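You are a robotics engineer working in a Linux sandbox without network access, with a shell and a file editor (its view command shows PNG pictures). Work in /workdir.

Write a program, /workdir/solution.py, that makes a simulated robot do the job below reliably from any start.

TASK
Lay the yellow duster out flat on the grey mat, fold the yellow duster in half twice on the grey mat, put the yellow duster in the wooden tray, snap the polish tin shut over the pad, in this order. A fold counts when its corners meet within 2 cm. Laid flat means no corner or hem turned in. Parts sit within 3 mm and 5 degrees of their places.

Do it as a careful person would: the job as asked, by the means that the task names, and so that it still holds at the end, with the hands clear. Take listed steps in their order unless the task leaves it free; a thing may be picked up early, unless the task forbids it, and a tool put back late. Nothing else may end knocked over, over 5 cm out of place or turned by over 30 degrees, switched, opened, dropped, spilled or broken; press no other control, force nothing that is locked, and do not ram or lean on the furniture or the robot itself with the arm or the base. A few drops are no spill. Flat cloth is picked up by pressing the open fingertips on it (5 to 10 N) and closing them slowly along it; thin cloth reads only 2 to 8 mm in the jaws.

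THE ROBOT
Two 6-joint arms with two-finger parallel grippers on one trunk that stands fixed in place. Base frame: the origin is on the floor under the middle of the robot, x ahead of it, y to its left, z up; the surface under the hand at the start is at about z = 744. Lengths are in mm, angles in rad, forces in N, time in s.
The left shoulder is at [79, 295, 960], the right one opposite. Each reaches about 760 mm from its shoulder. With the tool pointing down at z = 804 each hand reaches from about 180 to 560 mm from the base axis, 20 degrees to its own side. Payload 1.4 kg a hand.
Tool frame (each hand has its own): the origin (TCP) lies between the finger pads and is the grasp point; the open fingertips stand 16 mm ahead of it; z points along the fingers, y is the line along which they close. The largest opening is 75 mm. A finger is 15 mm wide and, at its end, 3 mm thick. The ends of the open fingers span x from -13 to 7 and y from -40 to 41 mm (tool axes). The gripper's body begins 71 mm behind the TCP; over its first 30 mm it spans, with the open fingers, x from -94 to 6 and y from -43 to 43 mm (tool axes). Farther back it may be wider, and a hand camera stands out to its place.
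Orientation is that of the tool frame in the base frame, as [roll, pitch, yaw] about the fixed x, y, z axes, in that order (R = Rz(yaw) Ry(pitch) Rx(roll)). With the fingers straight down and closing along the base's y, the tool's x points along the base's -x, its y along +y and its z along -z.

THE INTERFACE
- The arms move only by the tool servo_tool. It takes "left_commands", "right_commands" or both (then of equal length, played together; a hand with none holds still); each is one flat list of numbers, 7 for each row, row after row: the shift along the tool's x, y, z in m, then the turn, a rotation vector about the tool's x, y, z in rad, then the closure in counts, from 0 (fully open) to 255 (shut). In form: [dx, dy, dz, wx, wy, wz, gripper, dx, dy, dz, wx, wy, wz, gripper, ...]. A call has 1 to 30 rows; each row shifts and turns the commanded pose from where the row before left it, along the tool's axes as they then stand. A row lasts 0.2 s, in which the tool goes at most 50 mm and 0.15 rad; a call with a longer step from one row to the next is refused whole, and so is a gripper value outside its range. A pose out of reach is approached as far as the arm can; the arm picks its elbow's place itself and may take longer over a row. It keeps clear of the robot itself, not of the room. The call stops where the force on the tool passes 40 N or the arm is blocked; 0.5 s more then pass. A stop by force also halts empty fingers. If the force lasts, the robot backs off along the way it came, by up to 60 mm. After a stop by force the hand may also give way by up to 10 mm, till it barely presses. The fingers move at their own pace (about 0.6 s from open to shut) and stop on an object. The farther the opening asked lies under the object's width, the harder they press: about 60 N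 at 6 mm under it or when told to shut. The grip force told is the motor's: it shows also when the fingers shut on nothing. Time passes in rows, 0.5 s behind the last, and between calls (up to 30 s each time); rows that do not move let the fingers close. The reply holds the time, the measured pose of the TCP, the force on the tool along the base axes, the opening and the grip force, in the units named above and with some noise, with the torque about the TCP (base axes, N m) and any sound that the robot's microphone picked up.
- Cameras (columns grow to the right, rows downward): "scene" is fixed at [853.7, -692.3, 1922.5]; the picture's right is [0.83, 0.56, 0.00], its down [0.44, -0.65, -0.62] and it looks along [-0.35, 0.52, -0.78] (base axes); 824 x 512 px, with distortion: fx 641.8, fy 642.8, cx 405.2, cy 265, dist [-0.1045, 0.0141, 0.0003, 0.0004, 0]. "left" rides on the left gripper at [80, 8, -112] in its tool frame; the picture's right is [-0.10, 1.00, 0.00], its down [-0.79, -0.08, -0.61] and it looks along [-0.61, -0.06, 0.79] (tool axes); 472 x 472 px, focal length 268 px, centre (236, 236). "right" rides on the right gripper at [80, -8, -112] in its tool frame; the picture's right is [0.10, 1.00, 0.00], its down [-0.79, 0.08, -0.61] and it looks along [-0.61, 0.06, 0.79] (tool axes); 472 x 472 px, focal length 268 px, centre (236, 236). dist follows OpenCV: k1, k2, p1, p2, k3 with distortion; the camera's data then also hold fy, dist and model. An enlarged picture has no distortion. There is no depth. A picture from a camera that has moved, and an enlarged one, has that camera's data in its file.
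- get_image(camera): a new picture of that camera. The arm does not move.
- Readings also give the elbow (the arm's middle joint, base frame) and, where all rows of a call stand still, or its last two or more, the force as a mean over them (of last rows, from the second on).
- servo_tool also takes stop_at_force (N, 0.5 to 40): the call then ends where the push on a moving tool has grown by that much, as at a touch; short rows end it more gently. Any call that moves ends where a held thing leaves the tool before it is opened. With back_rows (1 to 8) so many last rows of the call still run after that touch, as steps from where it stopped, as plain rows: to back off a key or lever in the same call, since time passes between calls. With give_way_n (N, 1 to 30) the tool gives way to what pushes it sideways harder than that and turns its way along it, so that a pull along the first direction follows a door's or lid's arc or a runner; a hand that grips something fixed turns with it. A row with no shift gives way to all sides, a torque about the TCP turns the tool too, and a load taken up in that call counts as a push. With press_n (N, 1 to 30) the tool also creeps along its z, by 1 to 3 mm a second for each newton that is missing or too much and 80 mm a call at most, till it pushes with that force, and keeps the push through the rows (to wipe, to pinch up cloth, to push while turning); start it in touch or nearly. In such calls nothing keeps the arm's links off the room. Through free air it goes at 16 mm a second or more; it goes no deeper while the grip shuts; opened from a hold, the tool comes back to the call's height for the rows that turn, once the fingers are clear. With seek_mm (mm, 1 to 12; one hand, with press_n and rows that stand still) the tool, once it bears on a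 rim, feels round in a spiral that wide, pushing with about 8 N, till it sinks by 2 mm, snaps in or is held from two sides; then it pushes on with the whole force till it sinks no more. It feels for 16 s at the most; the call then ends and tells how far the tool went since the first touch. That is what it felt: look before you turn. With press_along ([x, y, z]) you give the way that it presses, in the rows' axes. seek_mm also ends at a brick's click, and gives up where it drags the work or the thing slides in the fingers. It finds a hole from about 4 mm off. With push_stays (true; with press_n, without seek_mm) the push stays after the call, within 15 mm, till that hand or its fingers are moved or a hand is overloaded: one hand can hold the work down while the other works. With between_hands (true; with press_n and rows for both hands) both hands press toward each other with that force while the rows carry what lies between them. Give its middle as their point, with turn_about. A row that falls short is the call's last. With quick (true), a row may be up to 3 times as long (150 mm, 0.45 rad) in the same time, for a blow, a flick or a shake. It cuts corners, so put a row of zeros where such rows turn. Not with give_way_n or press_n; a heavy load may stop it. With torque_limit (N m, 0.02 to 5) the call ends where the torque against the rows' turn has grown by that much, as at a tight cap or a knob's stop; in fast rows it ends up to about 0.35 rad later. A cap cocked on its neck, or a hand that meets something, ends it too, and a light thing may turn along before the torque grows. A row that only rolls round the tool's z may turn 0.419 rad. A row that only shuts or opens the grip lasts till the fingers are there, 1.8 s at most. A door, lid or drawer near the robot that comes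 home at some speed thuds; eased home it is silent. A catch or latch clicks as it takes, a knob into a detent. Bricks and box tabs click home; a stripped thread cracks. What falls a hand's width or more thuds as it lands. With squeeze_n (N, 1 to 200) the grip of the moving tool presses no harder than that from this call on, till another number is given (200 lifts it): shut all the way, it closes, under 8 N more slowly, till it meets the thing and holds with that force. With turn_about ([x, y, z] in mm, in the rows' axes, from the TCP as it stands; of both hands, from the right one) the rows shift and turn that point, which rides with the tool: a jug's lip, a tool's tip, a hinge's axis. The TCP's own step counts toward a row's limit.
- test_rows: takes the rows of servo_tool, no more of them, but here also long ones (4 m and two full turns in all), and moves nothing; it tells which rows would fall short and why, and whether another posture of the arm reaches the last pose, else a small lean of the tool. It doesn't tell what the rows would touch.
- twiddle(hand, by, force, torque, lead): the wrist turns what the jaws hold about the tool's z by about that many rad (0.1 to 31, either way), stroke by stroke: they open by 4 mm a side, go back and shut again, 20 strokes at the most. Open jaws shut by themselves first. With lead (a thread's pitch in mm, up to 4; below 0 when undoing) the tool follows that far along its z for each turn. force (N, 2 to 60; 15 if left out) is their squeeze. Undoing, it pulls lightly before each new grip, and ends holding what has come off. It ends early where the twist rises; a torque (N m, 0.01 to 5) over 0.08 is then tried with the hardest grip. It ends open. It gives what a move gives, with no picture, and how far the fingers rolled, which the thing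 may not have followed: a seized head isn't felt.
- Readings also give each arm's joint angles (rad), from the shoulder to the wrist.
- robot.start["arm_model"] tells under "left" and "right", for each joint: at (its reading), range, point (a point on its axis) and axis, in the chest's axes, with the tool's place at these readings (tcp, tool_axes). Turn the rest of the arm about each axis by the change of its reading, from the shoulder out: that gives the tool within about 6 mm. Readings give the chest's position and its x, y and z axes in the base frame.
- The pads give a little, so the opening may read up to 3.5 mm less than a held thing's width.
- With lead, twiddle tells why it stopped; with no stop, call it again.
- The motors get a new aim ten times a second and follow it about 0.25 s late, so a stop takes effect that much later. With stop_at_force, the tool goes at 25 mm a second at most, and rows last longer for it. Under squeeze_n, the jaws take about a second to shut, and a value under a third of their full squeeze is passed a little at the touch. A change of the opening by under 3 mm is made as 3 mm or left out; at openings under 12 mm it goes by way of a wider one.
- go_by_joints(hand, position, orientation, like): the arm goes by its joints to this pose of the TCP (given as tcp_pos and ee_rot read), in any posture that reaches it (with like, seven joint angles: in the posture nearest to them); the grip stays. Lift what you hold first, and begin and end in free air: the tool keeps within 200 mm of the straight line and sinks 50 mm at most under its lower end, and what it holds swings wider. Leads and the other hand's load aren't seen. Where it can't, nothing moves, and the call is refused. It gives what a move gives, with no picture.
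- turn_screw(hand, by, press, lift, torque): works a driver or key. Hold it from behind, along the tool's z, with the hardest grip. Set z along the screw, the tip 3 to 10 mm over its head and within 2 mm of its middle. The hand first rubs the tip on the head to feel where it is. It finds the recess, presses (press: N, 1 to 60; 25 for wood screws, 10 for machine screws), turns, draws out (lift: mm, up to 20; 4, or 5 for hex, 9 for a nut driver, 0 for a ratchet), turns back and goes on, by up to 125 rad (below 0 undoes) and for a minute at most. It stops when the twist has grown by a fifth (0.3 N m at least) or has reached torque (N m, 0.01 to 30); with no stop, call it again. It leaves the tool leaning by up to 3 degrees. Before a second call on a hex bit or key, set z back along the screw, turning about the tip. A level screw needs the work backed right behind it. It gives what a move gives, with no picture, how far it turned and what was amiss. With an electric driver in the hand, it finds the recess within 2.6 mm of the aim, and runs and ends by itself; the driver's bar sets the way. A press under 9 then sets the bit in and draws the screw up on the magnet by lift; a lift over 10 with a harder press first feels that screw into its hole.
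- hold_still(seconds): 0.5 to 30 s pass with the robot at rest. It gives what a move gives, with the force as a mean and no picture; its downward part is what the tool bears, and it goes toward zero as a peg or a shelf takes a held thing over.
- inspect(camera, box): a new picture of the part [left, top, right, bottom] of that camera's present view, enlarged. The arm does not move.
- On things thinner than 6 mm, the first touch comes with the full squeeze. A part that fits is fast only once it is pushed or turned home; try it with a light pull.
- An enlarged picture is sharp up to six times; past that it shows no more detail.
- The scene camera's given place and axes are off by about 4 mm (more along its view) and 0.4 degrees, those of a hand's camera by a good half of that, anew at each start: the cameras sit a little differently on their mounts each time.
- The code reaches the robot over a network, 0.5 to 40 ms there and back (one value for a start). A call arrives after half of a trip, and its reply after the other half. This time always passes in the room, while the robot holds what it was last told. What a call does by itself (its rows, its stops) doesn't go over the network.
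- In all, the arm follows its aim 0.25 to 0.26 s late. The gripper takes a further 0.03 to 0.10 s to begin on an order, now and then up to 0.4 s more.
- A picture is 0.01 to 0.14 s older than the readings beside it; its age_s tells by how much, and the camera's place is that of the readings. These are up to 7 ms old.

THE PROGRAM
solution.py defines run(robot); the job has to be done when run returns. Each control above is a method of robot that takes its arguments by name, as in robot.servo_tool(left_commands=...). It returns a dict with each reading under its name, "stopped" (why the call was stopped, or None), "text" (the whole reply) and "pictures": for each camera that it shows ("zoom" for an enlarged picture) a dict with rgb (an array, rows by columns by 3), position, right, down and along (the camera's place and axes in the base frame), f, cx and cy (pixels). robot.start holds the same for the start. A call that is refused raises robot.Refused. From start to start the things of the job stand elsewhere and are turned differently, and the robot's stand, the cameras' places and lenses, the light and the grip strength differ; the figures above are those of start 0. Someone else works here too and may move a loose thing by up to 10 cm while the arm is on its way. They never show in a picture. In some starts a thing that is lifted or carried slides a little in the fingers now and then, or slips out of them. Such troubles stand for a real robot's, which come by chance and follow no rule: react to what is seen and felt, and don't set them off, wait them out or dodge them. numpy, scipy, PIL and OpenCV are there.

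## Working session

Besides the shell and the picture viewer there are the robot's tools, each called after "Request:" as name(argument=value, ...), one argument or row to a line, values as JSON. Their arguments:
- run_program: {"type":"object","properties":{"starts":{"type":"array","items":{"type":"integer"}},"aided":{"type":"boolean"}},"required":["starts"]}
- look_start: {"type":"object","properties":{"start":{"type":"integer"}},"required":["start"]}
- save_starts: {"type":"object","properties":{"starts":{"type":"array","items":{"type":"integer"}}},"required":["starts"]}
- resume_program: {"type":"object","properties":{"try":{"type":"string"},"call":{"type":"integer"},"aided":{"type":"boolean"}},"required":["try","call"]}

Start 0 reads:
time_s: 0.0
left_tcp_pos: [335.7, 211.1, 966.6]
left_ee_rot: [3.138, 0.007, 3.138]
left_contact_force: [-0.5, -0.5, -0.6]
left_torque: [-0.02, 0.03, 0.0]
left_finger_gap: 75.0
left_grasp_force: 0.2
left_joint angles: [0.274, 0.222, 0.0, 1.63, 1.283, 1.576, 0.271]
left_elbow: [134.9, 279.0, 1217.9]
right_tcp_pos: [323.7, -86.9, 967.0]
right_ee_rot: [3.14, 0.005, -3.138]
right_contact_force: [0.0, -0.4, -1.4]
right_torque: [-0.05, 0.02, 0.0]
right_finger_gap: 75.0
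right_grasp_force: 0.1
right_joint angles: [0.607, 0.393, 0.0, 1.405, 1.339, 1.573, 0.604]
right_elbow: [158.9, -231.0, 1204.0]
chest position: [0.1, 0.0, 959.9]
chest axes: [[1.0, -0.0004, 0.0], [0.0004, 1.0, 0.0], [0.0, 0.0, 1.0]]
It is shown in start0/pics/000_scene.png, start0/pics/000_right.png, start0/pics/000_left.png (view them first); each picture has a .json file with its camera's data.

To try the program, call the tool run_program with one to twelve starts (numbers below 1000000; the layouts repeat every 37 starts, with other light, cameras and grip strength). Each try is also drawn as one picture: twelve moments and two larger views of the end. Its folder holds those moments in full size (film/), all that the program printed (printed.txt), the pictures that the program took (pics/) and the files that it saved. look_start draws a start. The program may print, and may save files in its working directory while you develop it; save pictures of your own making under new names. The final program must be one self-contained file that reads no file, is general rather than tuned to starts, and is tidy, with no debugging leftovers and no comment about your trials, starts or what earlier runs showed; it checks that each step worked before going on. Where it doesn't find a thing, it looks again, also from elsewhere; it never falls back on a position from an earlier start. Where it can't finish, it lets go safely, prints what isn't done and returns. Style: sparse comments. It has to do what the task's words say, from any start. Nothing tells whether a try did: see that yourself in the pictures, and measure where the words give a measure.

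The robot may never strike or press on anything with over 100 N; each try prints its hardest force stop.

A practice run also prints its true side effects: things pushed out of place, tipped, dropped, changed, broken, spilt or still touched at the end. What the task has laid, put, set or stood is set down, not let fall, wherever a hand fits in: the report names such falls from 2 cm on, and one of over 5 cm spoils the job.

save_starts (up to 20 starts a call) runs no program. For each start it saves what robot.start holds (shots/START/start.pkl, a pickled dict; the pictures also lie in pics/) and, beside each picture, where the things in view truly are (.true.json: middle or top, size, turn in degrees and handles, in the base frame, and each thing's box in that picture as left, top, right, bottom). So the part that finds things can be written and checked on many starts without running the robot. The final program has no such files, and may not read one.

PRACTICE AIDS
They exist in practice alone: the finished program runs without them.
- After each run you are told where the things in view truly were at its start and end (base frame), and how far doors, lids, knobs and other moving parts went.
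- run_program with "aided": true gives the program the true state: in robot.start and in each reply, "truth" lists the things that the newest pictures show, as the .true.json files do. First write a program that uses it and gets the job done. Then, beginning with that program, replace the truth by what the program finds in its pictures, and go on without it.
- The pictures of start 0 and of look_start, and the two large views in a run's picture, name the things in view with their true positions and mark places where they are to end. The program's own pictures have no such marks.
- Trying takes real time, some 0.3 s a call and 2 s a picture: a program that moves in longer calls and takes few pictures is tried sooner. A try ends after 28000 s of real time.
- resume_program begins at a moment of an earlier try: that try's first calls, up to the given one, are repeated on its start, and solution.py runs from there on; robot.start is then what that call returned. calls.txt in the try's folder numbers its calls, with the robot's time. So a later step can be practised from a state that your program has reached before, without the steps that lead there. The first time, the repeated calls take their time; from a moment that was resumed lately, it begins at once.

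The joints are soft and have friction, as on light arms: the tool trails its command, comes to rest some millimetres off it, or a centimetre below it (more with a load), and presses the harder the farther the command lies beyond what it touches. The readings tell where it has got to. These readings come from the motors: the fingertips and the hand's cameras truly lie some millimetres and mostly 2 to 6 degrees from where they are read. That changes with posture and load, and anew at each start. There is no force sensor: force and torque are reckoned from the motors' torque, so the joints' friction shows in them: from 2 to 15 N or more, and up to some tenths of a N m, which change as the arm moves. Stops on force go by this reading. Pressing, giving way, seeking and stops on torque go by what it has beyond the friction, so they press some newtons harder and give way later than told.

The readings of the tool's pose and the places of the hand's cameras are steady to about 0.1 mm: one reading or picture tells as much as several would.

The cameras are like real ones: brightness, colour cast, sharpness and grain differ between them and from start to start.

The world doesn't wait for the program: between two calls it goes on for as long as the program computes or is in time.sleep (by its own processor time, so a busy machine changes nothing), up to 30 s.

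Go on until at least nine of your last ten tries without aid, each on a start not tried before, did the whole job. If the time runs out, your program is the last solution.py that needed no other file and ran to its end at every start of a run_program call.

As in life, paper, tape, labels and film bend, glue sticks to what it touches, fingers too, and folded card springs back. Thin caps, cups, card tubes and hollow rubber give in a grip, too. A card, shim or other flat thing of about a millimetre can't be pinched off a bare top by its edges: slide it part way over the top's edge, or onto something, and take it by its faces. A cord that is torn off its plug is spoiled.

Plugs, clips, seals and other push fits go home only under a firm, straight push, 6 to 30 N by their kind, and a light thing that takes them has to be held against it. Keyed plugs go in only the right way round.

```bash
cd /workdir; ls -laR . | head -50; cat start0/pics/*.json; nproc; free -g; python3 -V; pip list 2>/dev/null
```

```text
.:
total 16
drwxr-xr-x  4 agent agent 4096 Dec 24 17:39 .
drwxr-xr-x 22 root  root  4096 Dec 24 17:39 ..
drwxr-xr-x  2 agent agent 4096 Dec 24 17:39 pics
drwxr-xr-x  3 agent agent 4096 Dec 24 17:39 start0

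./pics:
total 8
drwxr-xr-x 2 agent agent 4096 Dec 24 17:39 .
drwxr-xr-x 4 agent agent 4096 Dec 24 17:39 ..

./start0:
total 12
drwxr-xr-x 3 agent agent 4096 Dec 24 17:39 .
drwxr-xr-x 4 agent agent 4096 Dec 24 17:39 ..
drwxr-xr-x 2 agent agent 4096 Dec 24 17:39 pics

./start0/pics:
total 1192
drwxr-xr-x 2 agent agent   4096 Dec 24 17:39 .
drwxr-xr-x 3 agent agent   4096 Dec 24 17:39 ..
-rw-r--r-- 1 agent agent    197 Jan  1  1970 000_left.json
-rw-r--r-- 1 agent agent 300304 Jan  1  1970 000_left.png
-rw-r--r-- 1 agent agent    195 Jan  1  1970 000_right.json
-rw-r--r-- 1 agent agent 307770 Jan  1  1970 000_right.png
-rw-r--r-- 1 agent agent    274 Jan  1  1970 000_scene.json
-rw-r--r-- 1 agent agent 583544 Jan  1  1970 000_scene.png
{"position": [255.6, 219.2, 1078.7], "right": [0.1027, 0.9947, 0.0029], "down": [0.7824, -0.0825, 0.6172], "along": [0.6142, -0.0611, -0.7867], "f": 267.6, "cx": 236.0, "cy": 236.0, "age_s": 0.052}{"position": [244.9, -95.5, 1079.1], "right": [-0.0998, 0.9951, 0.0004], "down": [0.7841, 0.0783, 0.6157], "along": [0.6126, 0.0617, -0.788], "f": 267.6, "cx": 236.0, "cy": 236.0, "age_s": 0.036}{"position": [853.7, -692.3, 1922.5], "right": [0.8289, 0.5593, 0.0], "down": [0.4378, -0.6489, -0.6223], "along": [-0.3481, 0.5158, -0.7828], "f": 641.8, "cx": 405.2, "cy": 265.0, "fy": 642.8, "dist": [-0.1045, 0.0141, 0.0003, 0.0004, 0], "model": "radial", "age_s": 0.051}2
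               total        used        free      shared  buff/cache   available
Mem:               3           0           3           0           0           3
Swap:              0           0           0
Python 3.13.15
```

View /workdir/start0/pics/000_scene.png

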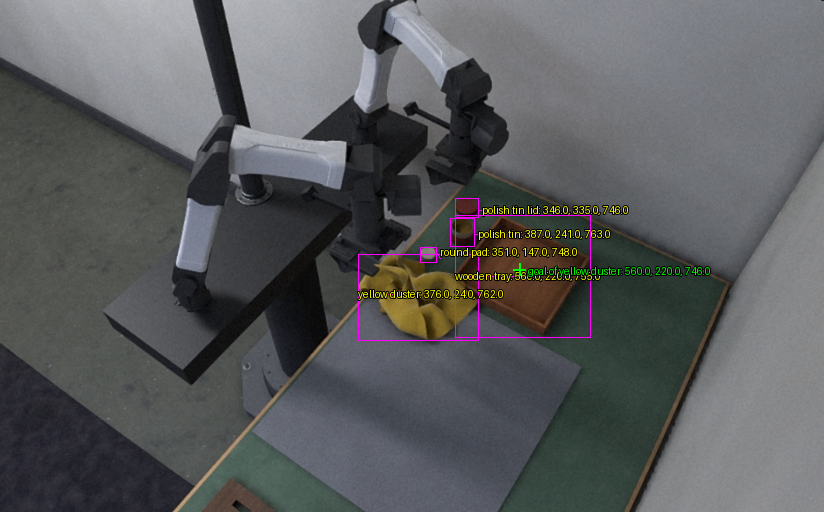

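View /workdir/start0/pics/000_right.png

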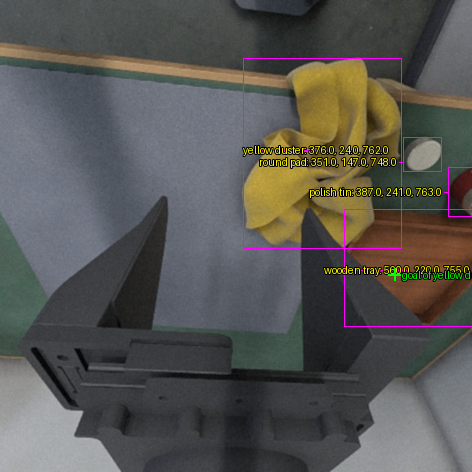

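View /workdir/start0/pics/000_left.png

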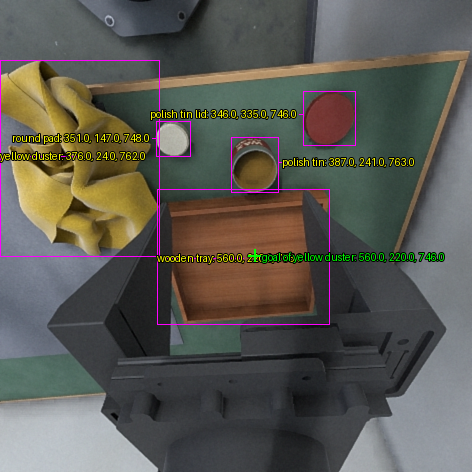

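Request:
save_starts(
  starts=[0,1,2,3,4,5,6,7,8,9,10,11,12,13,14,15,16,17,18,19],
)

```text
shots/0: start.pkl, pics/000_scene.true.json, pics/000_right.true.json, pics/000_left.true.json
shots/1: start.pkl, pics/000_scene.true.json, pics/000_right.true.json, pics/000_left.true.json
shots/2: start.pkl, pics/000_scene.true.json, pics/000_right.true.json, pics/000_left.true.json
shots/3: start.pkl, pics/000_scene.true.json, pics/000_right.true.json, pics/000_left.true.json
shots/4: start.pkl, pics/000_scene.true.json, pics/000_right.true.json, pics/000_left.true.json
shots/5: start.pkl, pics/000_scene.true.json, pics/000_right.true.json, pics/000_left.true.json
shots/6: start.pkl, pics/000_scene.true.json, pics/000_right.true.json, pics/000_left.true.json
shots/7: start.pkl, pics/000_scene.true.json, pics/000_right.true.json, pics/000_left.true.json
shots/8: start.pkl, pics/000_scene.true.json, pics/000_right.true.json, pics/000_left.true.json
shots/9: start.pkl, pics/000_scene.true.json, pics/000_right.true.json, pics/000_left.true.json
shots/10: start.pkl, pics/000_scene.true.json, pics/000_right.true.json, pics/000_left.true.json
shots/11: start.pkl, pics/000_scene.true.json, pics/000_right.true.json, pics/000_left.true.json
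shots/12: start.pkl, pics/000_scene.true.json, pics/000_right.true.json, pics/000_left.true.json
shots/13: start.pkl, pics/000_scene.true.json, pics/000_right.true.json, pics/000_left.true.json
shots/14: start.pkl, pics/000_scene.true.json, pics/000_right.true.json, pics/000_left.true.json
shots/15: start.pkl, pics/000_scene.true.json, pics/000_right.true.json, pics/000_left.true.json
shots/16: start.pkl, pics/000_scene.true.json, pics/000_right.true.json, pics/000_left.true.json
shots/17: start.pkl, pics/000_scene.true.json, pics/000_right.true.json, pics/000_left.true.json
shots/18: start.pkl, pics/000_scene.true.json, pics/000_right.true.json, pics/000_left.true.json
shots/19: start.pkl, pics/000_scene.true.json, pics/000_right.true.json, pics/000_left.true.json
```

Request:
look_start(
  start=1,
)

```text
time_s: 0.0
left_tcp_pos: [310.6, 121.9, 1003.2]
left_ee_rot: [-3.136, 0.0, 3.136]
left_contact_force: [-0.2, -0.4, 0.4]
left_torque: [-0.02, 0.01, -0.02]
left_finger_gap: 75.2
left_grasp_force: 0.1
left_joint angles: [0.543, 0.281, 0.0, 1.412, 1.447, 1.566, 0.538]
left_elbow: [140.0, 252.1, 1213.9]
right_tcp_pos: [303.2, -139.5, 965.8]
right_ee_rot: [3.135, 0.002, -3.138]
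right_contact_force: [-0.3, -0.5, -0.8]
right_torque: [0.01, 0.0, 0.0]
right_finger_gap: 75.2
right_grasp_force: 0.0
right_joint angles: [0.506, 0.215, 0.0, 1.644, 1.279, 1.566, 0.503]
right_elbow: [126.1, -263.0, 1218.0]
chest position: [-0.1, -0.0, 959.9]
chest axes: [[1.0, -0.0004, 0.0], [0.0004, 1.0, 0.0], [0.0, 0.0, 1.0]]
pictures: runs/002_start1/pics/000_scene.png, runs/002_start1/pics/000_right.png, runs/002_start1/pics/000_left.png
```

```bash
cd /workdir; ls -R shots/0; cat shots/0/pics/000_scene.true.json; echo; python3 -c "
import pickle
d=pickle.load(open('shots/0/start.pkl','rb'))
for k,v in d.items():
    if k=='pictures':
        for c,p in v.items(): print(c,{a:(b if a!='rgb' else b.shape) for a,b in p.items()})
    else: print(k,':',v)
"; python3 -c "import cv2,scipy,numpy;print(cv2.__version__,scipy.__version__,numpy.__version__)"; python3 -c "import mujoco" ; python3 -c "import matplotlib"; python3 -c "import numba"; which gcc g++ cc
```

```text
shots/0:
pics
start.pkl

shots/0/pics:
000_left.json
000_left.png
000_left.true.json
000_right.json
000_right.png
000_right.true.json
000_scene.json
000_scene.png
000_scene.true.json
{"time_s": 0.0, "things": [{"name": "yellow duster", "centre": [376.0, 24.0, 762.0], "corners": [[481.0, -58.0, 758.0], [519.0, 92.0, 756.0], [355.0, 119.0, 752.0], [278.0, -29.0, 766.0]], "top_z": 800.0, "own_corners": [[350.0, 71.0, 746.0], [274.0, -15.0, 731.0], [392.0, 24.0, 775.0], [497.0, 88.0, 741.0]], "lies_open": 0.29, "box": [358, 254, 478, 340]}, {"name": "grey mat", "top": [545.0, -175.0, 744.0], "size": [496.0, 476.0], "yaw": -90.0}, {"name": "wooden tray", "top": [560.0, 220.0, 746.0], "size": [226.0, 226.0], "yaw": -90.0}, {"name": "polish tin", "centre": [387.0, 241.0, 763.0], "size": [54.0, 54.0, 46.0], "yaw": -81.0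, "tilt": 0, "foot_top_z": [740.0, 786.0], "box": [450, 218, 474, 246]}, {"name": "round pad", "centre": [351.0, 147.0, 748.0], "size": [38.0, 38.0, 17.0], "yaw": 101.0, "tilt": 0, "foot_top_z": [740.0, 757.0], "box": [420, 247, 436, 262]}, {"name": "polish tin lid", "centre": [346.0, 335.0, 746.0], "size": [58.0, 58.0, 13.0], "yaw": -28.0, "tilt": 0, "foot_top_z": [740.0, 753.0], "box": [455, 198, 478, 217]}, {"name": "wooden tray", "centre": [560.0, 220.0, 755.0], "size": [240.0, 240.0, 30.0], "yaw": -90.0, "tilt": 0, "foot_top_z": [740.0, 770.0], "box": [455, 215, 590, 337]}]}
stopped : None
text : time_s: 0.0
left_tcp_pos: [335.7, 211.1, 966.6]
left_ee_rot: [3.138, 0.007, 3.138]
left_contact_force: [-0.5, -0.5, -0.6]
left_torque: [-0.02, 0.03, 0.0]
left_finger_gap: 75.0
left_grasp_force: 0.2
left_joint angles: [0.274, 0.222, 0.0, 1.63, 1.283, 1.576, 0.271]
left_elbow: [134.9, 279.0, 1217.9]
right_tcp_pos: [323.7, -86.9, 967.0]
right_ee_rot: [3.14, 0.005, -3.138]
right_contact_force: [0.0, -0.4, -1.4]
right_torque: [-0.05, 0.02, 0.0]
right_finger_gap: 75.0
right_grasp_force: 0.1
right_joint angles: [0.607, 0.393, 0.0, 1.405, 1.339, 1.573, 0.604]
right_elbow: [158.9, -231.0, 1204.0]
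chest position: [0.1, 0.0, 959.9]
chest axes: [[1.0, -0.0004, 0.0], [0.0004, 1.0, 0.0], [0.0, 0.0, 1.0]]
time_s : 0.0
left_tcp_pos : [335.7, 211.1, 966.6]
left_ee_rot : [3.138, 0.007, 3.138]
left_contact_force : [-0.5, -0.5, -0.6]
left_torque : [-0.02, 0.03, 0.0]
left_finger_gap : 75.0
left_grasp_force : 0.2
left_joint angles : [0.274, 0.222, 0.0, 1.63, 1.283, 1.576, 0.271]
left_elbow : [134.9, 279.0, 1217.9]
right_tcp_pos : [323.7, -86.9, 967.0]
right_ee_rot : [3.14, 0.005, -3.138]
right_contact_force : [0.0, -0.4, -1.4]
right_torque : [-0.05, 0.02, 0.0]
right_finger_gap : 75.0
right_grasp_force : 0.1
right_joint angles : [0.607, 0.393, 0.0, 1.405, 1.339, 1.573, 0.604]
right_elbow : [158.9, -231.0, 1204.0]
chest position : [0.1, 0.0, 959.9]
chest axes : [[1.0, -0.0004, 0.0], [0.0004, 1.0, 0.0], [0.0, 0.0, 1.0]]
scene {'position': array([ 853.7, -692.3, 1922.5]), 'right': array([0.8289, 0.5593, 0.    ]), 'down': array([ 0.4378, -0.6489, -0.6223]), 'along': array([-0.3481,  0.5158, -0.7828]), 'f': 641.8, 'cx': 405.2, 'cy': 265.0, 'fy': 642.8, 'dist': array([-0.1045,  0.0141,  0.0003,  0.0004,  0.    ]), 'model': 'radial', 'age_s': 0.051, 'rgb': (512, 824, 3)}
right {'position': array([ 244.9,  -95.5, 1079.1]), 'right': array([-9.980e-02,  9.951e-01,  4.000e-04]), 'down': array([0.7841, 0.0783, 0.6157]), 'along': array([ 0.6126,  0.0617, -0.788 ]), 'f': 267.6, 'cx': 236.0, 'cy': 236.0, 'age_s': 0.036, 'rgb': (472, 472, 3)}
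left {'position': array([ 255.6,  219.2, 1078.7]), 'right': array([0.1027, 0.9947, 0.0029]), 'down': array([ 0.7824, -0.0825,  0.6172]), 'along': array([ 0.6142, -0.0611, -0.7867]), 'f': 267.6, 'cx': 236.0, 'cy': 236.0, 'age_s': 0.052, 'rgb': (472, 472, 3)}
arm_model : {'left': {'at': [0.27349, 0.22183, 0.0, 1.62979, 1.28334, 1.57551, 0.27035], 'range': [[-2.58309, 3.01942], [-1.53589, 2.05949], [0.0, 0.0], [0.03491, 3.05433], [-1.53589, 1.53589], [0.03491, 3.10669], [-2.05949, 2.05949]], 'point': [[60.0, 300.0, -40.9], [79.2, 294.6, 0.0], [79.2, 294.6, 0.0], [135.2, 278.9, 257.5], [377.9, 210.8, 247.3], [416.4, 200.0, 173.5], [378.6, 210.8, 138.0]], 'axis': [[0.0, 0.0, -1.0], [0.2702, 0.9628, 0.0], [0.0, 0.0, 0.0], [0.2702, 0.9628, 0.0], [0.2702, 0.9628, 0.0], [0.9628, -0.2702, 0.0065], [-0.0076, -0.0028, 1.0]], 'slides': [False, False, False, False, False, False, False], 'tcp': [335.6, 211.3, 6.6], 'tool_axes': [[-1.0, 0.0032, -0.0076], [0.0032, 1.0, 0.0028], [0.0076, 0.0028, -1.0]]}, 'right': {'at': [0.60755, 0.39252, 0.0, 1.40464, 1.33954, 1.57307, 0.60336], 'range': [[-2.58309, 3.01942], [-1.53589, 2.05949], [0.0, 0.0], [0.03491, 3.05433], [-1.53589, 1.53589], [0.03491, 3.10669], [-2.05949, 2.05949]], 'point': [[60.0, -300.0, -40.9], [76.4, -288.6, 0.0], [76.4, -288.6, 0.0], [159.3, -230.9, 243.9], [366.4, -86.9, 247.4], [399.1, -64.2, 173.6], [366.9, -86.7, 138.1]], 'axis': [[0.0, 0.0, 1.0], [-0.5709, 0.821, 0.0], [0.0, 0.0, 0.0], [-0.5709, 0.821, 0.0], [-0.5709, 0.821, 0.0], [-0.821, -0.5709, -0.005], [0.0054, 0.001, -1.0]], 'slides': [False, False, False, False, False, False, False], 'tcp': [323.6, -86.8, 6.9], 'tool_axes': [[-1.0, -0.0043, -0.0054], [-0.0043, 1.0, 0.001], [0.0054, 0.001, -1.0]]}}
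4.12.0 1.16.1 2.3.5Traceback (most recent call last):
  File "<string>", line 1, in <module>
    import matplotlib
ModuleNotFoundError: No module named 'matplotlib'
Traceback (most recent call last):
  File "<string>", line 1, in <module>
    import numba
ModuleNotFoundError: No module named 'numba'
which: no gcc in (/usr/local/sbin:/usr/local/bin:/usr/sbin:/usr/bin:/sbin:/bin)
which: no g++ in (/usr/local/sbin:/usr/local/bin:/usr/sbin:/usr/bin:/sbin:/bin)
which: no cc in (/usr/local/sbin:/usr/local/bin:/usr/sbin:/usr/bin:/sbin:/bin)
```

Request:
save_starts(
  starts=[20,21,22,23,24,25,26,27,28,29,30,31,32,33,34,35,36],
)

```text
shots/20: start.pkl, pics/000_scene.true.json, pics/000_right.true.json, pics/000_left.true.json
shots/21: start.pkl, pics/000_scene.true.json, pics/000_right.true.json, pics/000_left.true.json
shots/22: start.pkl, pics/000_scene.true.json, pics/000_right.true.json, pics/000_left.true.json
shots/23: start.pkl, pics/000_scene.true.json, pics/000_right.true.json, pics/000_left.true.json
shots/24: start.pkl, pics/000_scene.true.json, pics/000_right.true.json, pics/000_left.true.json
shots/25: start.pkl, pics/000_scene.true.json, pics/000_right.true.json, pics/000_left.true.json
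shots/26: start.pkl, pics/000_scene.true.json, pics/000_right.true.json, pics/000_left.true.json
shots/27: start.pkl, pics/000_scene.true.json, pics/000_right.true.json, pics/000_left.true.json
shots/28: start.pkl, pics/000_scene.true.json, pics/000_right.true.json, pics/000_left.true.json
shots/29: start.pkl, pics/000_scene.true.json, pics/000_right.true.json, pics/000_left.true.json
shots/30: start.pkl, pics/000_scene.true.json, pics/000_right.true.json, pics/000_left.true.json
shots/31: start.pkl, pics/000_scene.true.json, pics/000_right.true.json, pics/000_left.true.json
shots/32: start.pkl, pics/000_scene.true.json, pics/000_right.true.json, pics/000_left.true.json
shots/33: start.pkl, pics/000_scene.true.json, pics/000_right.true.json, pics/000_left.true.json
shots/34: start.pkl, pics/000_scene.true.json, pics/000_right.true.json, pics/000_left.true.json
shots/35: start.pkl, pics/000_scene.true.json, pics/000_right.true.json, pics/000_left.true.json
shots/36: start.pkl, pics/000_scene.true.json, pics/000_right.true.json, pics/000_left.true.json
```

```bash
cd /workdir; python3 -c "import mujoco; print(mujoco.__version__)"; mkdir -p dev view; cat > dev/mont.py <<'E'
import pickle,numpy as np,cv2,json
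for g in range(0,37,9):
    ims=[]
    for s in range(g,g+9):
        if s>36: ims.append(np.zeros((512,824,3),np.uint8)); continue
        d=pickle.load(open(f'shots/{s}/start.pkl','rb'))
        im=d['pictures']['scene']['rgb'][:,:,::-1].copy()
        cv2.putText(im,str(s),(10,40),0,1.3,(0,255,255),2)
        ims.append(im)
    m=np.vstack([np.hstack(ims[i:i+3]) for i in (0,3,6)])
    cv2.imwrite(f'view/m{g}.jpg',cv2.resize(m,None,fx=.8,fy=.8,interpolation=cv2.INTER_AREA))
for s in range(37):
    t=json.load(open(f'shots/{s}/pics/000_scene.true.json'))['things']
    d=pickle.load(open(f'shots/{s}/start.pkl','rb'))
    print(s,'cam',d['pictures']['scene']['position'],round(d['pictures']['scene']['f']),d['pictures']['scene']['rgb'].shape,d['pictures']['left']['rgb'].shape, d['chest position'])
    for x in t:
        print('    ',{k:v for k,v in x.items() if k not in('box','corners','tilt')})
E
python3 dev/mont.py > view/truth.txt; head -90 view/truth.txt
```

```text
3.10.0
0 cam [ 853.7 -692.3 1922.5] 642 (512, 824, 3) (472, 472, 3) [0.1, 0.0, 959.9]
     {'name': 'yellow duster', 'centre': [376.0, 24.0, 762.0], 'top_z': 800.0, 'own_corners': [[350.0, 71.0, 746.0], [274.0, -15.0, 731.0], [392.0, 24.0, 775.0], [497.0, 88.0, 741.0]], 'lies_open': 0.29}
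     {'name': 'grey mat', 'top': [545.0, -175.0, 744.0], 'size': [496.0, 476.0], 'yaw': -90.0}
     {'name': 'wooden tray', 'top': [560.0, 220.0, 746.0], 'size': [226.0, 226.0], 'yaw': -90.0}
     {'name': 'polish tin', 'centre': [387.0, 241.0, 763.0], 'size': [54.0, 54.0, 46.0], 'yaw': -81.0, 'foot_top_z': [740.0, 786.0]}
     {'name': 'round pad', 'centre': [351.0, 147.0, 748.0], 'size': [38.0, 38.0, 17.0], 'yaw': 101.0, 'foot_top_z': [740.0, 757.0]}
     {'name': 'polish tin lid', 'centre': [346.0, 335.0, 746.0], 'size': [58.0, 58.0, 13.0], 'yaw': -28.0, 'foot_top_z': [740.0, 753.0]}
     {'name': 'wooden tray', 'centre': [560.0, 220.0, 755.0], 'size': [240.0, 240.0, 30.0], 'yaw': -90.0, 'foot_top_z': [740.0, 770.0]}
1 cam [ 912.5 -841.9 1852.8] 642 (512, 824, 3) (472, 472, 3) [-0.1, -0.0, 959.9]
     {'name': 'yellow duster', 'centre': [459.0, -40.0, 766.0], 'top_z': 814.0, 'own_corners': [[419.0, -21.0, 749.0], [383.0, -115.0, 747.0], [460.0, -57.0, 791.0], [523.0, 47.0, 785.0]], 'lies_open': 0.26}
     {'name': 'grey mat', 'top': [595.0, -225.0, 744.0], 'size': [496.0, 476.0], 'yaw': -90.0}
     {'name': 'wooden tray', 'top': [610.0, 170.0, 746.0], 'size': [226.0, 226.0], 'yaw': -90.0}
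     {'name': 'polish tin', 'centre': [435.0, 135.0, 763.0], 'size': [54.0, 54.0, 46.0], 'yaw': -71.0, 'foot_top_z': [740.0, 786.0]}
     {'name': 'round pad', 'centre': [362.0, 67.0, 748.0], 'size': [38.0, 38.0, 17.0], 'yaw': -17.0, 'foot_top_z': [740.0, 757.0]}
     {'name': 'polish tin lid', 'centre': [422.0, 259.0, 746.0], 'size': [58.0, 58.0, 13.0], 'yaw': -117.0, 'foot_top_z': [740.0, 753.0]}
     {'name': 'wooden tray', 'centre': [610.0, 170.0, 755.0], 'size': [240.0, 240.0, 30.0], 'yaw': -90.0, 'foot_top_z': [740.0, 770.0]}
2 cam [ 800.8 -510.8 1582.6] 584 (512, 824, 3) (472, 472, 3) [-0.1, 0.1, 960.0]
     {'name': 'yellow duster', 'centre': [457.0, -2.0, 767.0], 'top_z': 816.0, 'own_corners': [[429.0, 36.0, 748.0], [360.0, -41.0, 756.0], [452.0, -18.0, 803.0], [579.0, 76.0, 747.0]], 'lies_open': 0.26}
     {'name': 'grey mat', 'top': [545.0, -125.0, 744.0], 'size': [496.0, 476.0], 'yaw': -90.0}
     {'name': 'wooden tray', 'top': [560.0, 270.0, 746.0], 'size': [226.0, 226.0], 'yaw': -90.0}
     {'name': 'polish tin', 'centre': [365.0, 301.0, 763.0], 'size': [54.0, 54.0, 46.0], 'yaw': 13.0, 'foot_top_z': [740.0, 786.0]}
     {'name': 'round pad', 'centre': [383.0, 193.0, 748.0], 'size': [38.0, 38.0, 17.0], 'yaw': -48.0, 'foot_top_z': [740.0, 757.0]}
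     {'name': 'polish tin lid', 'centre': [382.0, 429.0, 746.0], 'size': [58.0, 58.0, 13.0], 'yaw': 132.0, 'foot_top_z': [740.0, 753.0]}
     {'name': 'wooden tray', 'centre': [560.0, 270.0, 755.0], 'size': [240.0, 240.0, 30.0], 'yaw': -90.0, 'foot_top_z': [740.0, 770.0]}
3 cam [ 821.6 -589.9 1957.6] 642 (512, 824, 3) (472, 472, 3) [0.1, 0.1, 960.0]
     {'name': 'yellow duster', 'centre': [429.0, -57.0, 765.0], 'top_z': 802.0, 'own_corners': [[398.0, -18.0, 746.0], [331.0, -108.0, 746.0], [433.0, -54.0, 776.0], [549.0, -18.0, 746.0]], 'lies_open': 0.25}
     {'name': 'grey mat', 'top': [495.0, -175.0, 744.0], 'size': [496.0, 476.0], 'yaw': -90.0}
     {'name': 'wooden tray', 'top': [510.0, 220.0, 746.0], 'size': [226.0, 226.0], 'yaw': -90.0}
     {'name': 'polish tin', 'centre': [269.0, 237.0, 763.0], 'size': [54.0, 54.0, 46.0], 'yaw': -148.0, 'foot_top_z': [740.0, 786.0]}
     {'name': 'round pad', 'centre': [338.0, 120.0, 748.0], 'size': [38.0, 38.0, 17.0], 'yaw': 163.0, 'foot_top_z': [740.0, 757.0]}
     {'name': 'polish tin lid', 'centre': [333.0, 366.0, 746.0], 'size': [58.0, 58.0, 13.0], 'yaw': 95.0, 'foot_top_z': [740.0, 753.0]}
     {'name': 'wooden tray', 'centre': [510.0, 220.0, 755.0], 'size': [240.0, 240.0, 30.0], 'yaw': -90.0, 'foot_top_z': [740.0, 770.0]}
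4 cam [  583.4 -1125.7  1613.6] 642 (512, 824, 3) (472, 472, 3) [0.0, 0.1, 959.9]
     {'name': 'yellow duster', 'centre': [446.0, -37.0, 766.0], 'top_z': 809.0, 'own_corners': [[408.0, 0.0, 745.0], [347.0, -96.0, 750.0], [481.0, -39.0, 785.0], [552.0, 23.0, 745.0]], 'lies_open': 0.27}
     {'name': 'grey mat', 'top': [545.0, -225.0, 744.0], 'size': [496.0, 476.0], 'yaw': -90.0}
     {'name': 'wooden tray', 'top': [560.0, 170.0, 746.0], 'size': [226.0, 226.0], 'yaw': -90.0}
     {'name': 'polish tin', 'centre': [394.0, 84.0, 763.0], 'size': [54.0, 54.0, 46.0], 'yaw': 6.0, 'foot_top_z': [740.0, 786.0]}
     {'name': 'round pad', 'centre': [335.0, 321.0, 748.0], 'size': [38.0, 38.0, 17.0], 'yaw': 94.0, 'foot_top_z': [740.0, 757.0]}
     {'name': 'polish tin lid', 'centre': [376.0, 245.0, 746.0], 'size': [58.0, 58.0, 13.0], 'yaw': -91.0, 'foot_top_z': [740.0, 753.0]}
     {'name': 'wooden tray', 'centre': [560.0, 170.0, 755.0], 'size': [240.0, 240.0, 30.0], 'yaw': -90.0, 'foot_top_z': [740.0, 770.0]}
5 cam [  540.9 -1029.6  1628.4] 642 (512, 824, 3) (472, 472, 3) [0.0, 0.0, 960.1]
     {'name': 'yellow duster', 'centre': [335.0, 16.0, 763.0], 'top_z': 807.0, 'own_corners': [[310.0, 67.0, 745.0], [239.0, -24.0, 745.0], [318.0, -130.0, 769.0], [449.0, 93.0, 749.0]], 'lies_open': 0.32}
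     {'name': 'grey mat', 'top': [495.0, -125.0, 744.0], 'size': [496.0, 476.0], 'yaw': -90.0}
     {'name': 'wooden tray', 'top': [510.0, 270.0, 746.0], 'size': [226.0, 226.0], 'yaw': -90.0}
     {'name': 'polish tin', 'centre': [334.0, 260.0, 763.0], 'size': [54.0, 54.0, 46.0], 'yaw': -91.0, 'foot_top_z': [740.0, 786.0]}
     {'name': 'round pad', 'centre': [269.0, 171.0, 748.0], 'size': [38.0, 38.0, 17.0], 'yaw': -172.0, 'foot_top_z': [740.0, 757.0]}
     {'name': 'polish tin lid', 'centre': [342.0, 363.0, 746.0], 'size': [58.0, 58.0, 13.0], 'yaw': -3.0, 'foot_top_z': [740.0, 753.0]}
     {'name': 'wooden tray', 'centre': [510.0, 270.0, 755.0], 'size': [240.0, 240.0, 30.0], 'yaw': -90.0, 'foot_top_z': [740.0, 770.0]}
6 cam [ 812.   349.4 1645.8] 464 (512, 824, 3) (472, 472, 3) [0.1, 0.0, 959.9]
     {'name': 'yellow duster', 'centre': [355.0, -70.0, 769.0], 'top_z': 818.0, 'own_corners': [[299.0, -60.0, 746.0], [288.0, -158.0, 750.0], [370.0, -104.0, 786.0], [417.0, 26.0, 745.0]], 'lies_open': 0.28}
     {'name': 'grey mat', 'top': [495.0, -175.0, 744.0], 'size': [496.0, 476.0], 'yaw': -90.0}
     {'name': 'wooden tray', 'top': [510.0, 220.0, 746.0], 'size': [226.0, 226.0], 'yaw': -90.0}
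     {'name': 'polish tin', 'centre': [324.0, 197.0, 763.0], 'size': [54.0, 54.0, 46.0], 'yaw': -79.0, 'foot_top_z': [740.0, 786.0]}
     {'name': 'round pad', 'centre': [289.0, 118.0, 748.0], 'size': [38.0, 38.0, 17.0], 'yaw': -22.0, 'foot_top_z': [740.0, 757.0]}
     {'name': 'polish tin lid', 'centre': [301.0, 309.0, 746.0], 'size': [58.0, 58.0, 13.0], 'yaw': 44.0, 'foot_top_z': [740.0, 753.0]}
     {'name': 'wooden tray', 'centre': [510.0, 220.0, 755.0], 'size': [240.0, 240.0, 30.0], 'yaw': -90.0, 'foot_top_z': [740.0, 770.0]}
7 cam [ 779.  -750.2 1465.5] 585 (512, 824, 3) (472, 472, 3) [-0.1, 0.0, 960.1]
     {'name': 'yellow duster', 'centre': [485.0, -1.0, 767.0], 'top_z': 812.0, 'own_corners': [[450.0, 29.0, 746.0], [403.0, -73.0, 754.0], [529.0, -3.0, 782.0], [588.0, 117.0, 747.0]], 'lies_open': 0.27}
     {'name': 'grey mat', 'top': [595.0, -225.0, 744.0], 'size': [496.0, 476.0], 'yaw': -90.0}
     {'name': 'wooden tray', 'top': [610.0, 170.0, 746.0], 'size': [226.0, 226.0], 'yaw': -90.0}
     {'name': 'polish tin', 'centre': [400.0, 179.0, 763.0], 'size': [54.0, 54.0, 46.0], 'yaw': -145.0, 'foot_top_z': [740.0, 786.0]}
     {'name': 'round pad', 'centre': [438.0, 97.0, 748.0], 'size': [38.0, 38.0, 17.0], 'yaw': -66.0, 'foot_top_z': [740.0, 757.0]}
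     {'name': 'polish tin lid', 'centre': [451.0, 355.0, 746.0], 'size': [58.0, 58.0, 13.0], 'yaw': 40.0, 'foot_top_z': [740.0, 753.0]}
     {'name': 'wooden tray', 'centre': [610.0, 170.0, 755.0], 'size': [240.0, 240.0, 30.0], 'yaw': -90.0, 'foot_top_z': [740.0, 770.0]}
8 cam [  666.6 -1088.7  1567.1] 642 (512, 824, 3) (472, 472, 3) [-0.3, 0.0, 960.0]
     {'name': 'yellow duster', 'centre': [458.0, -72.0, 766.0], 'top_z': 808.0, 'own_corners': [[419.0, -52.0, 745.0], [382.0, -151.0, 748.0], [459.0, -92.0, 799.0], [537.0, 19.0, 745.0]], 'lies_open': 0.27}
     {'name': 'grey mat', 'top': [545.0, -175.0, 744.0], 'size': [496.0, 476.0], 'yaw': -90.0}
     {'name': 'wooden tray', 'top': [560.0, 220.0, 746.0], 'size': [226.0, 226.0], 'yaw': -90.0}
     {'name': 'polish tin', 'centre': [370.0, 214.0, 763.0], 'size': [54.0, 54.0, 46.0], 'yaw': 77.0, 'foot_top_z': [740.0, 786.0]}
     {'name': 'round pad', 'centre': [386.0, 133.0, 748.0], 'size': [38.0, 38.0, 17.0], 'yaw': 56.0, 'foot_top_z': [740.0, 757.0]}
     {'name': 'polish tin lid', 'centre': [383.0, 332.0, 746.0], 'size': [58.0, 58.0, 13.0], 'yaw': -104.0, 'foot_top_z': [740.0, 753.0]}
     {'name': 'wooden tray', 'centre': [560.0, 220.0, 755.0], 'size': [240.0, 240.0, 30.0], 'yaw': -90.0, 'foot_top_z': [740.0, 770.0]}
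9 cam [ 787.2  433.6 1667.5] 454 (512, 824, 3) (472, 472, 3) [-0.1, -0.1, 960.1]
     {'name': 'yellow duster', 'centre': [345.0, 156.0, 768.0], 'top_z': 812.0, 'own_corners': [[300.0, 179.0, 745.0], [281.0, 69.0, 748.0], [360.0, 161.0, 791.0], [415.0, 282.0, 756.0]], 'lies_open': 0.23}
     {'name': 'grey mat', 'top': [495.0, -75.0, 744.0], 'size': [496.0, 476.0], 'yaw': -90.0}
     {'name': 'wooden tray', 'top': [510.0, 320.0, 746.0], 'size': [226.0, 226.0], 'yaw': -90.0}
     {'name': 'polish tin', 'centre': [328.0, 301.0, 763.0], 'size': [54.0, 54.0, 46.0], 'yaw': -25.0, 'foot_top_z': [740.0, 786.0]}
     {'name': 'round pad', 'centre': [285.0, 220.0, 748.0], 'size': [38.0, 38.0, 17.0], 'yaw': -46.0, 'foot_top_z': [740.0, 757.0]}
     {'name': 'polish tin lid', 'centre': [327.0, 412.0, 746.0], 'size': [58.0, 58.0, 13.0], 'yaw': -157.0, 'foot_top_z': [740.0, 753.0]}
     {'name': 'wooden tray', 'centre': [510.0, 320.0, 755.0], 'size': [240.0, 240.0, 30.0], 'yaw': -90.0, 'foot_top_z': [740.0, 770.0]}
10 cam [ 683.6 -732.9 1462.4] 560 (512, 824, 3) (472, 472, 3) [-0.0, -0.1, 960.0]
     {'name': 'yellow duster', 'centre': [326.0, -26.0, 766.0], 'top_z': 811.0, 'own_corners': [[289.0, 23.0, 745.0], [215.0, -69.0, 748.0], [345.0, -32.0, 761.0], [451.0, 49.0, 750.0]], 'lies_open': 0.28}
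     {'name': 'grey mat', 'top': [445.0, -225.0, 744.0], 'size': [496.0, 476.0], 'yaw': -90.0}
     {'name': 'wooden tray', 'top': [460.0, 170.0, 746.0], 'size': [226.0, 226.0], 'yaw': -90.0}
     {'name': 'polish tin', 'centre': [265.0, 192.0, 763.0], 'size': [54.0, 54.0, 46.0], 'yaw': 65.0, 'foot_top_z': [740.0, 786.0]}
     {'name': 'round pad', 'centre': [234.0, 77.0, 748.0], 'size': [38.0, 38.0, 17.0], 'yaw': -95.0, 'foot_top_z': [740.0, 757.0]}
     {'name': 'polish tin lid', 'centre': [264.0, 343.0, 746.0], 'size': [58.0, 58.0, 13.0], 'yaw': 173.0, 'foot_top_z': [740.0, 753.0]}
     {'name': 'wooden tray', 'centre': [460.0, 170.0, 755.0], 'size': [240.0, 240.0, 30.0], 'yaw': -90.0, 'foot_top_z': [740.0, 770.0]}
11 cam [ 493.5 -800.4 1355.9] 572 (512, 824, 3) (472, 472, 3) [0.0, -0.2, 960.1]
     {'name': 'yellow duster', 'centre': [444.0, 9.0, 766.0], 'top_z': 817.0, 'own_corners': [[390.0, 36.0, 745.0], [386.0, -88.0, 756.0], [537.0, -45.0, 748.0], [502.0, 141.0, 751.0]], 'lies_open': 0.3}
```

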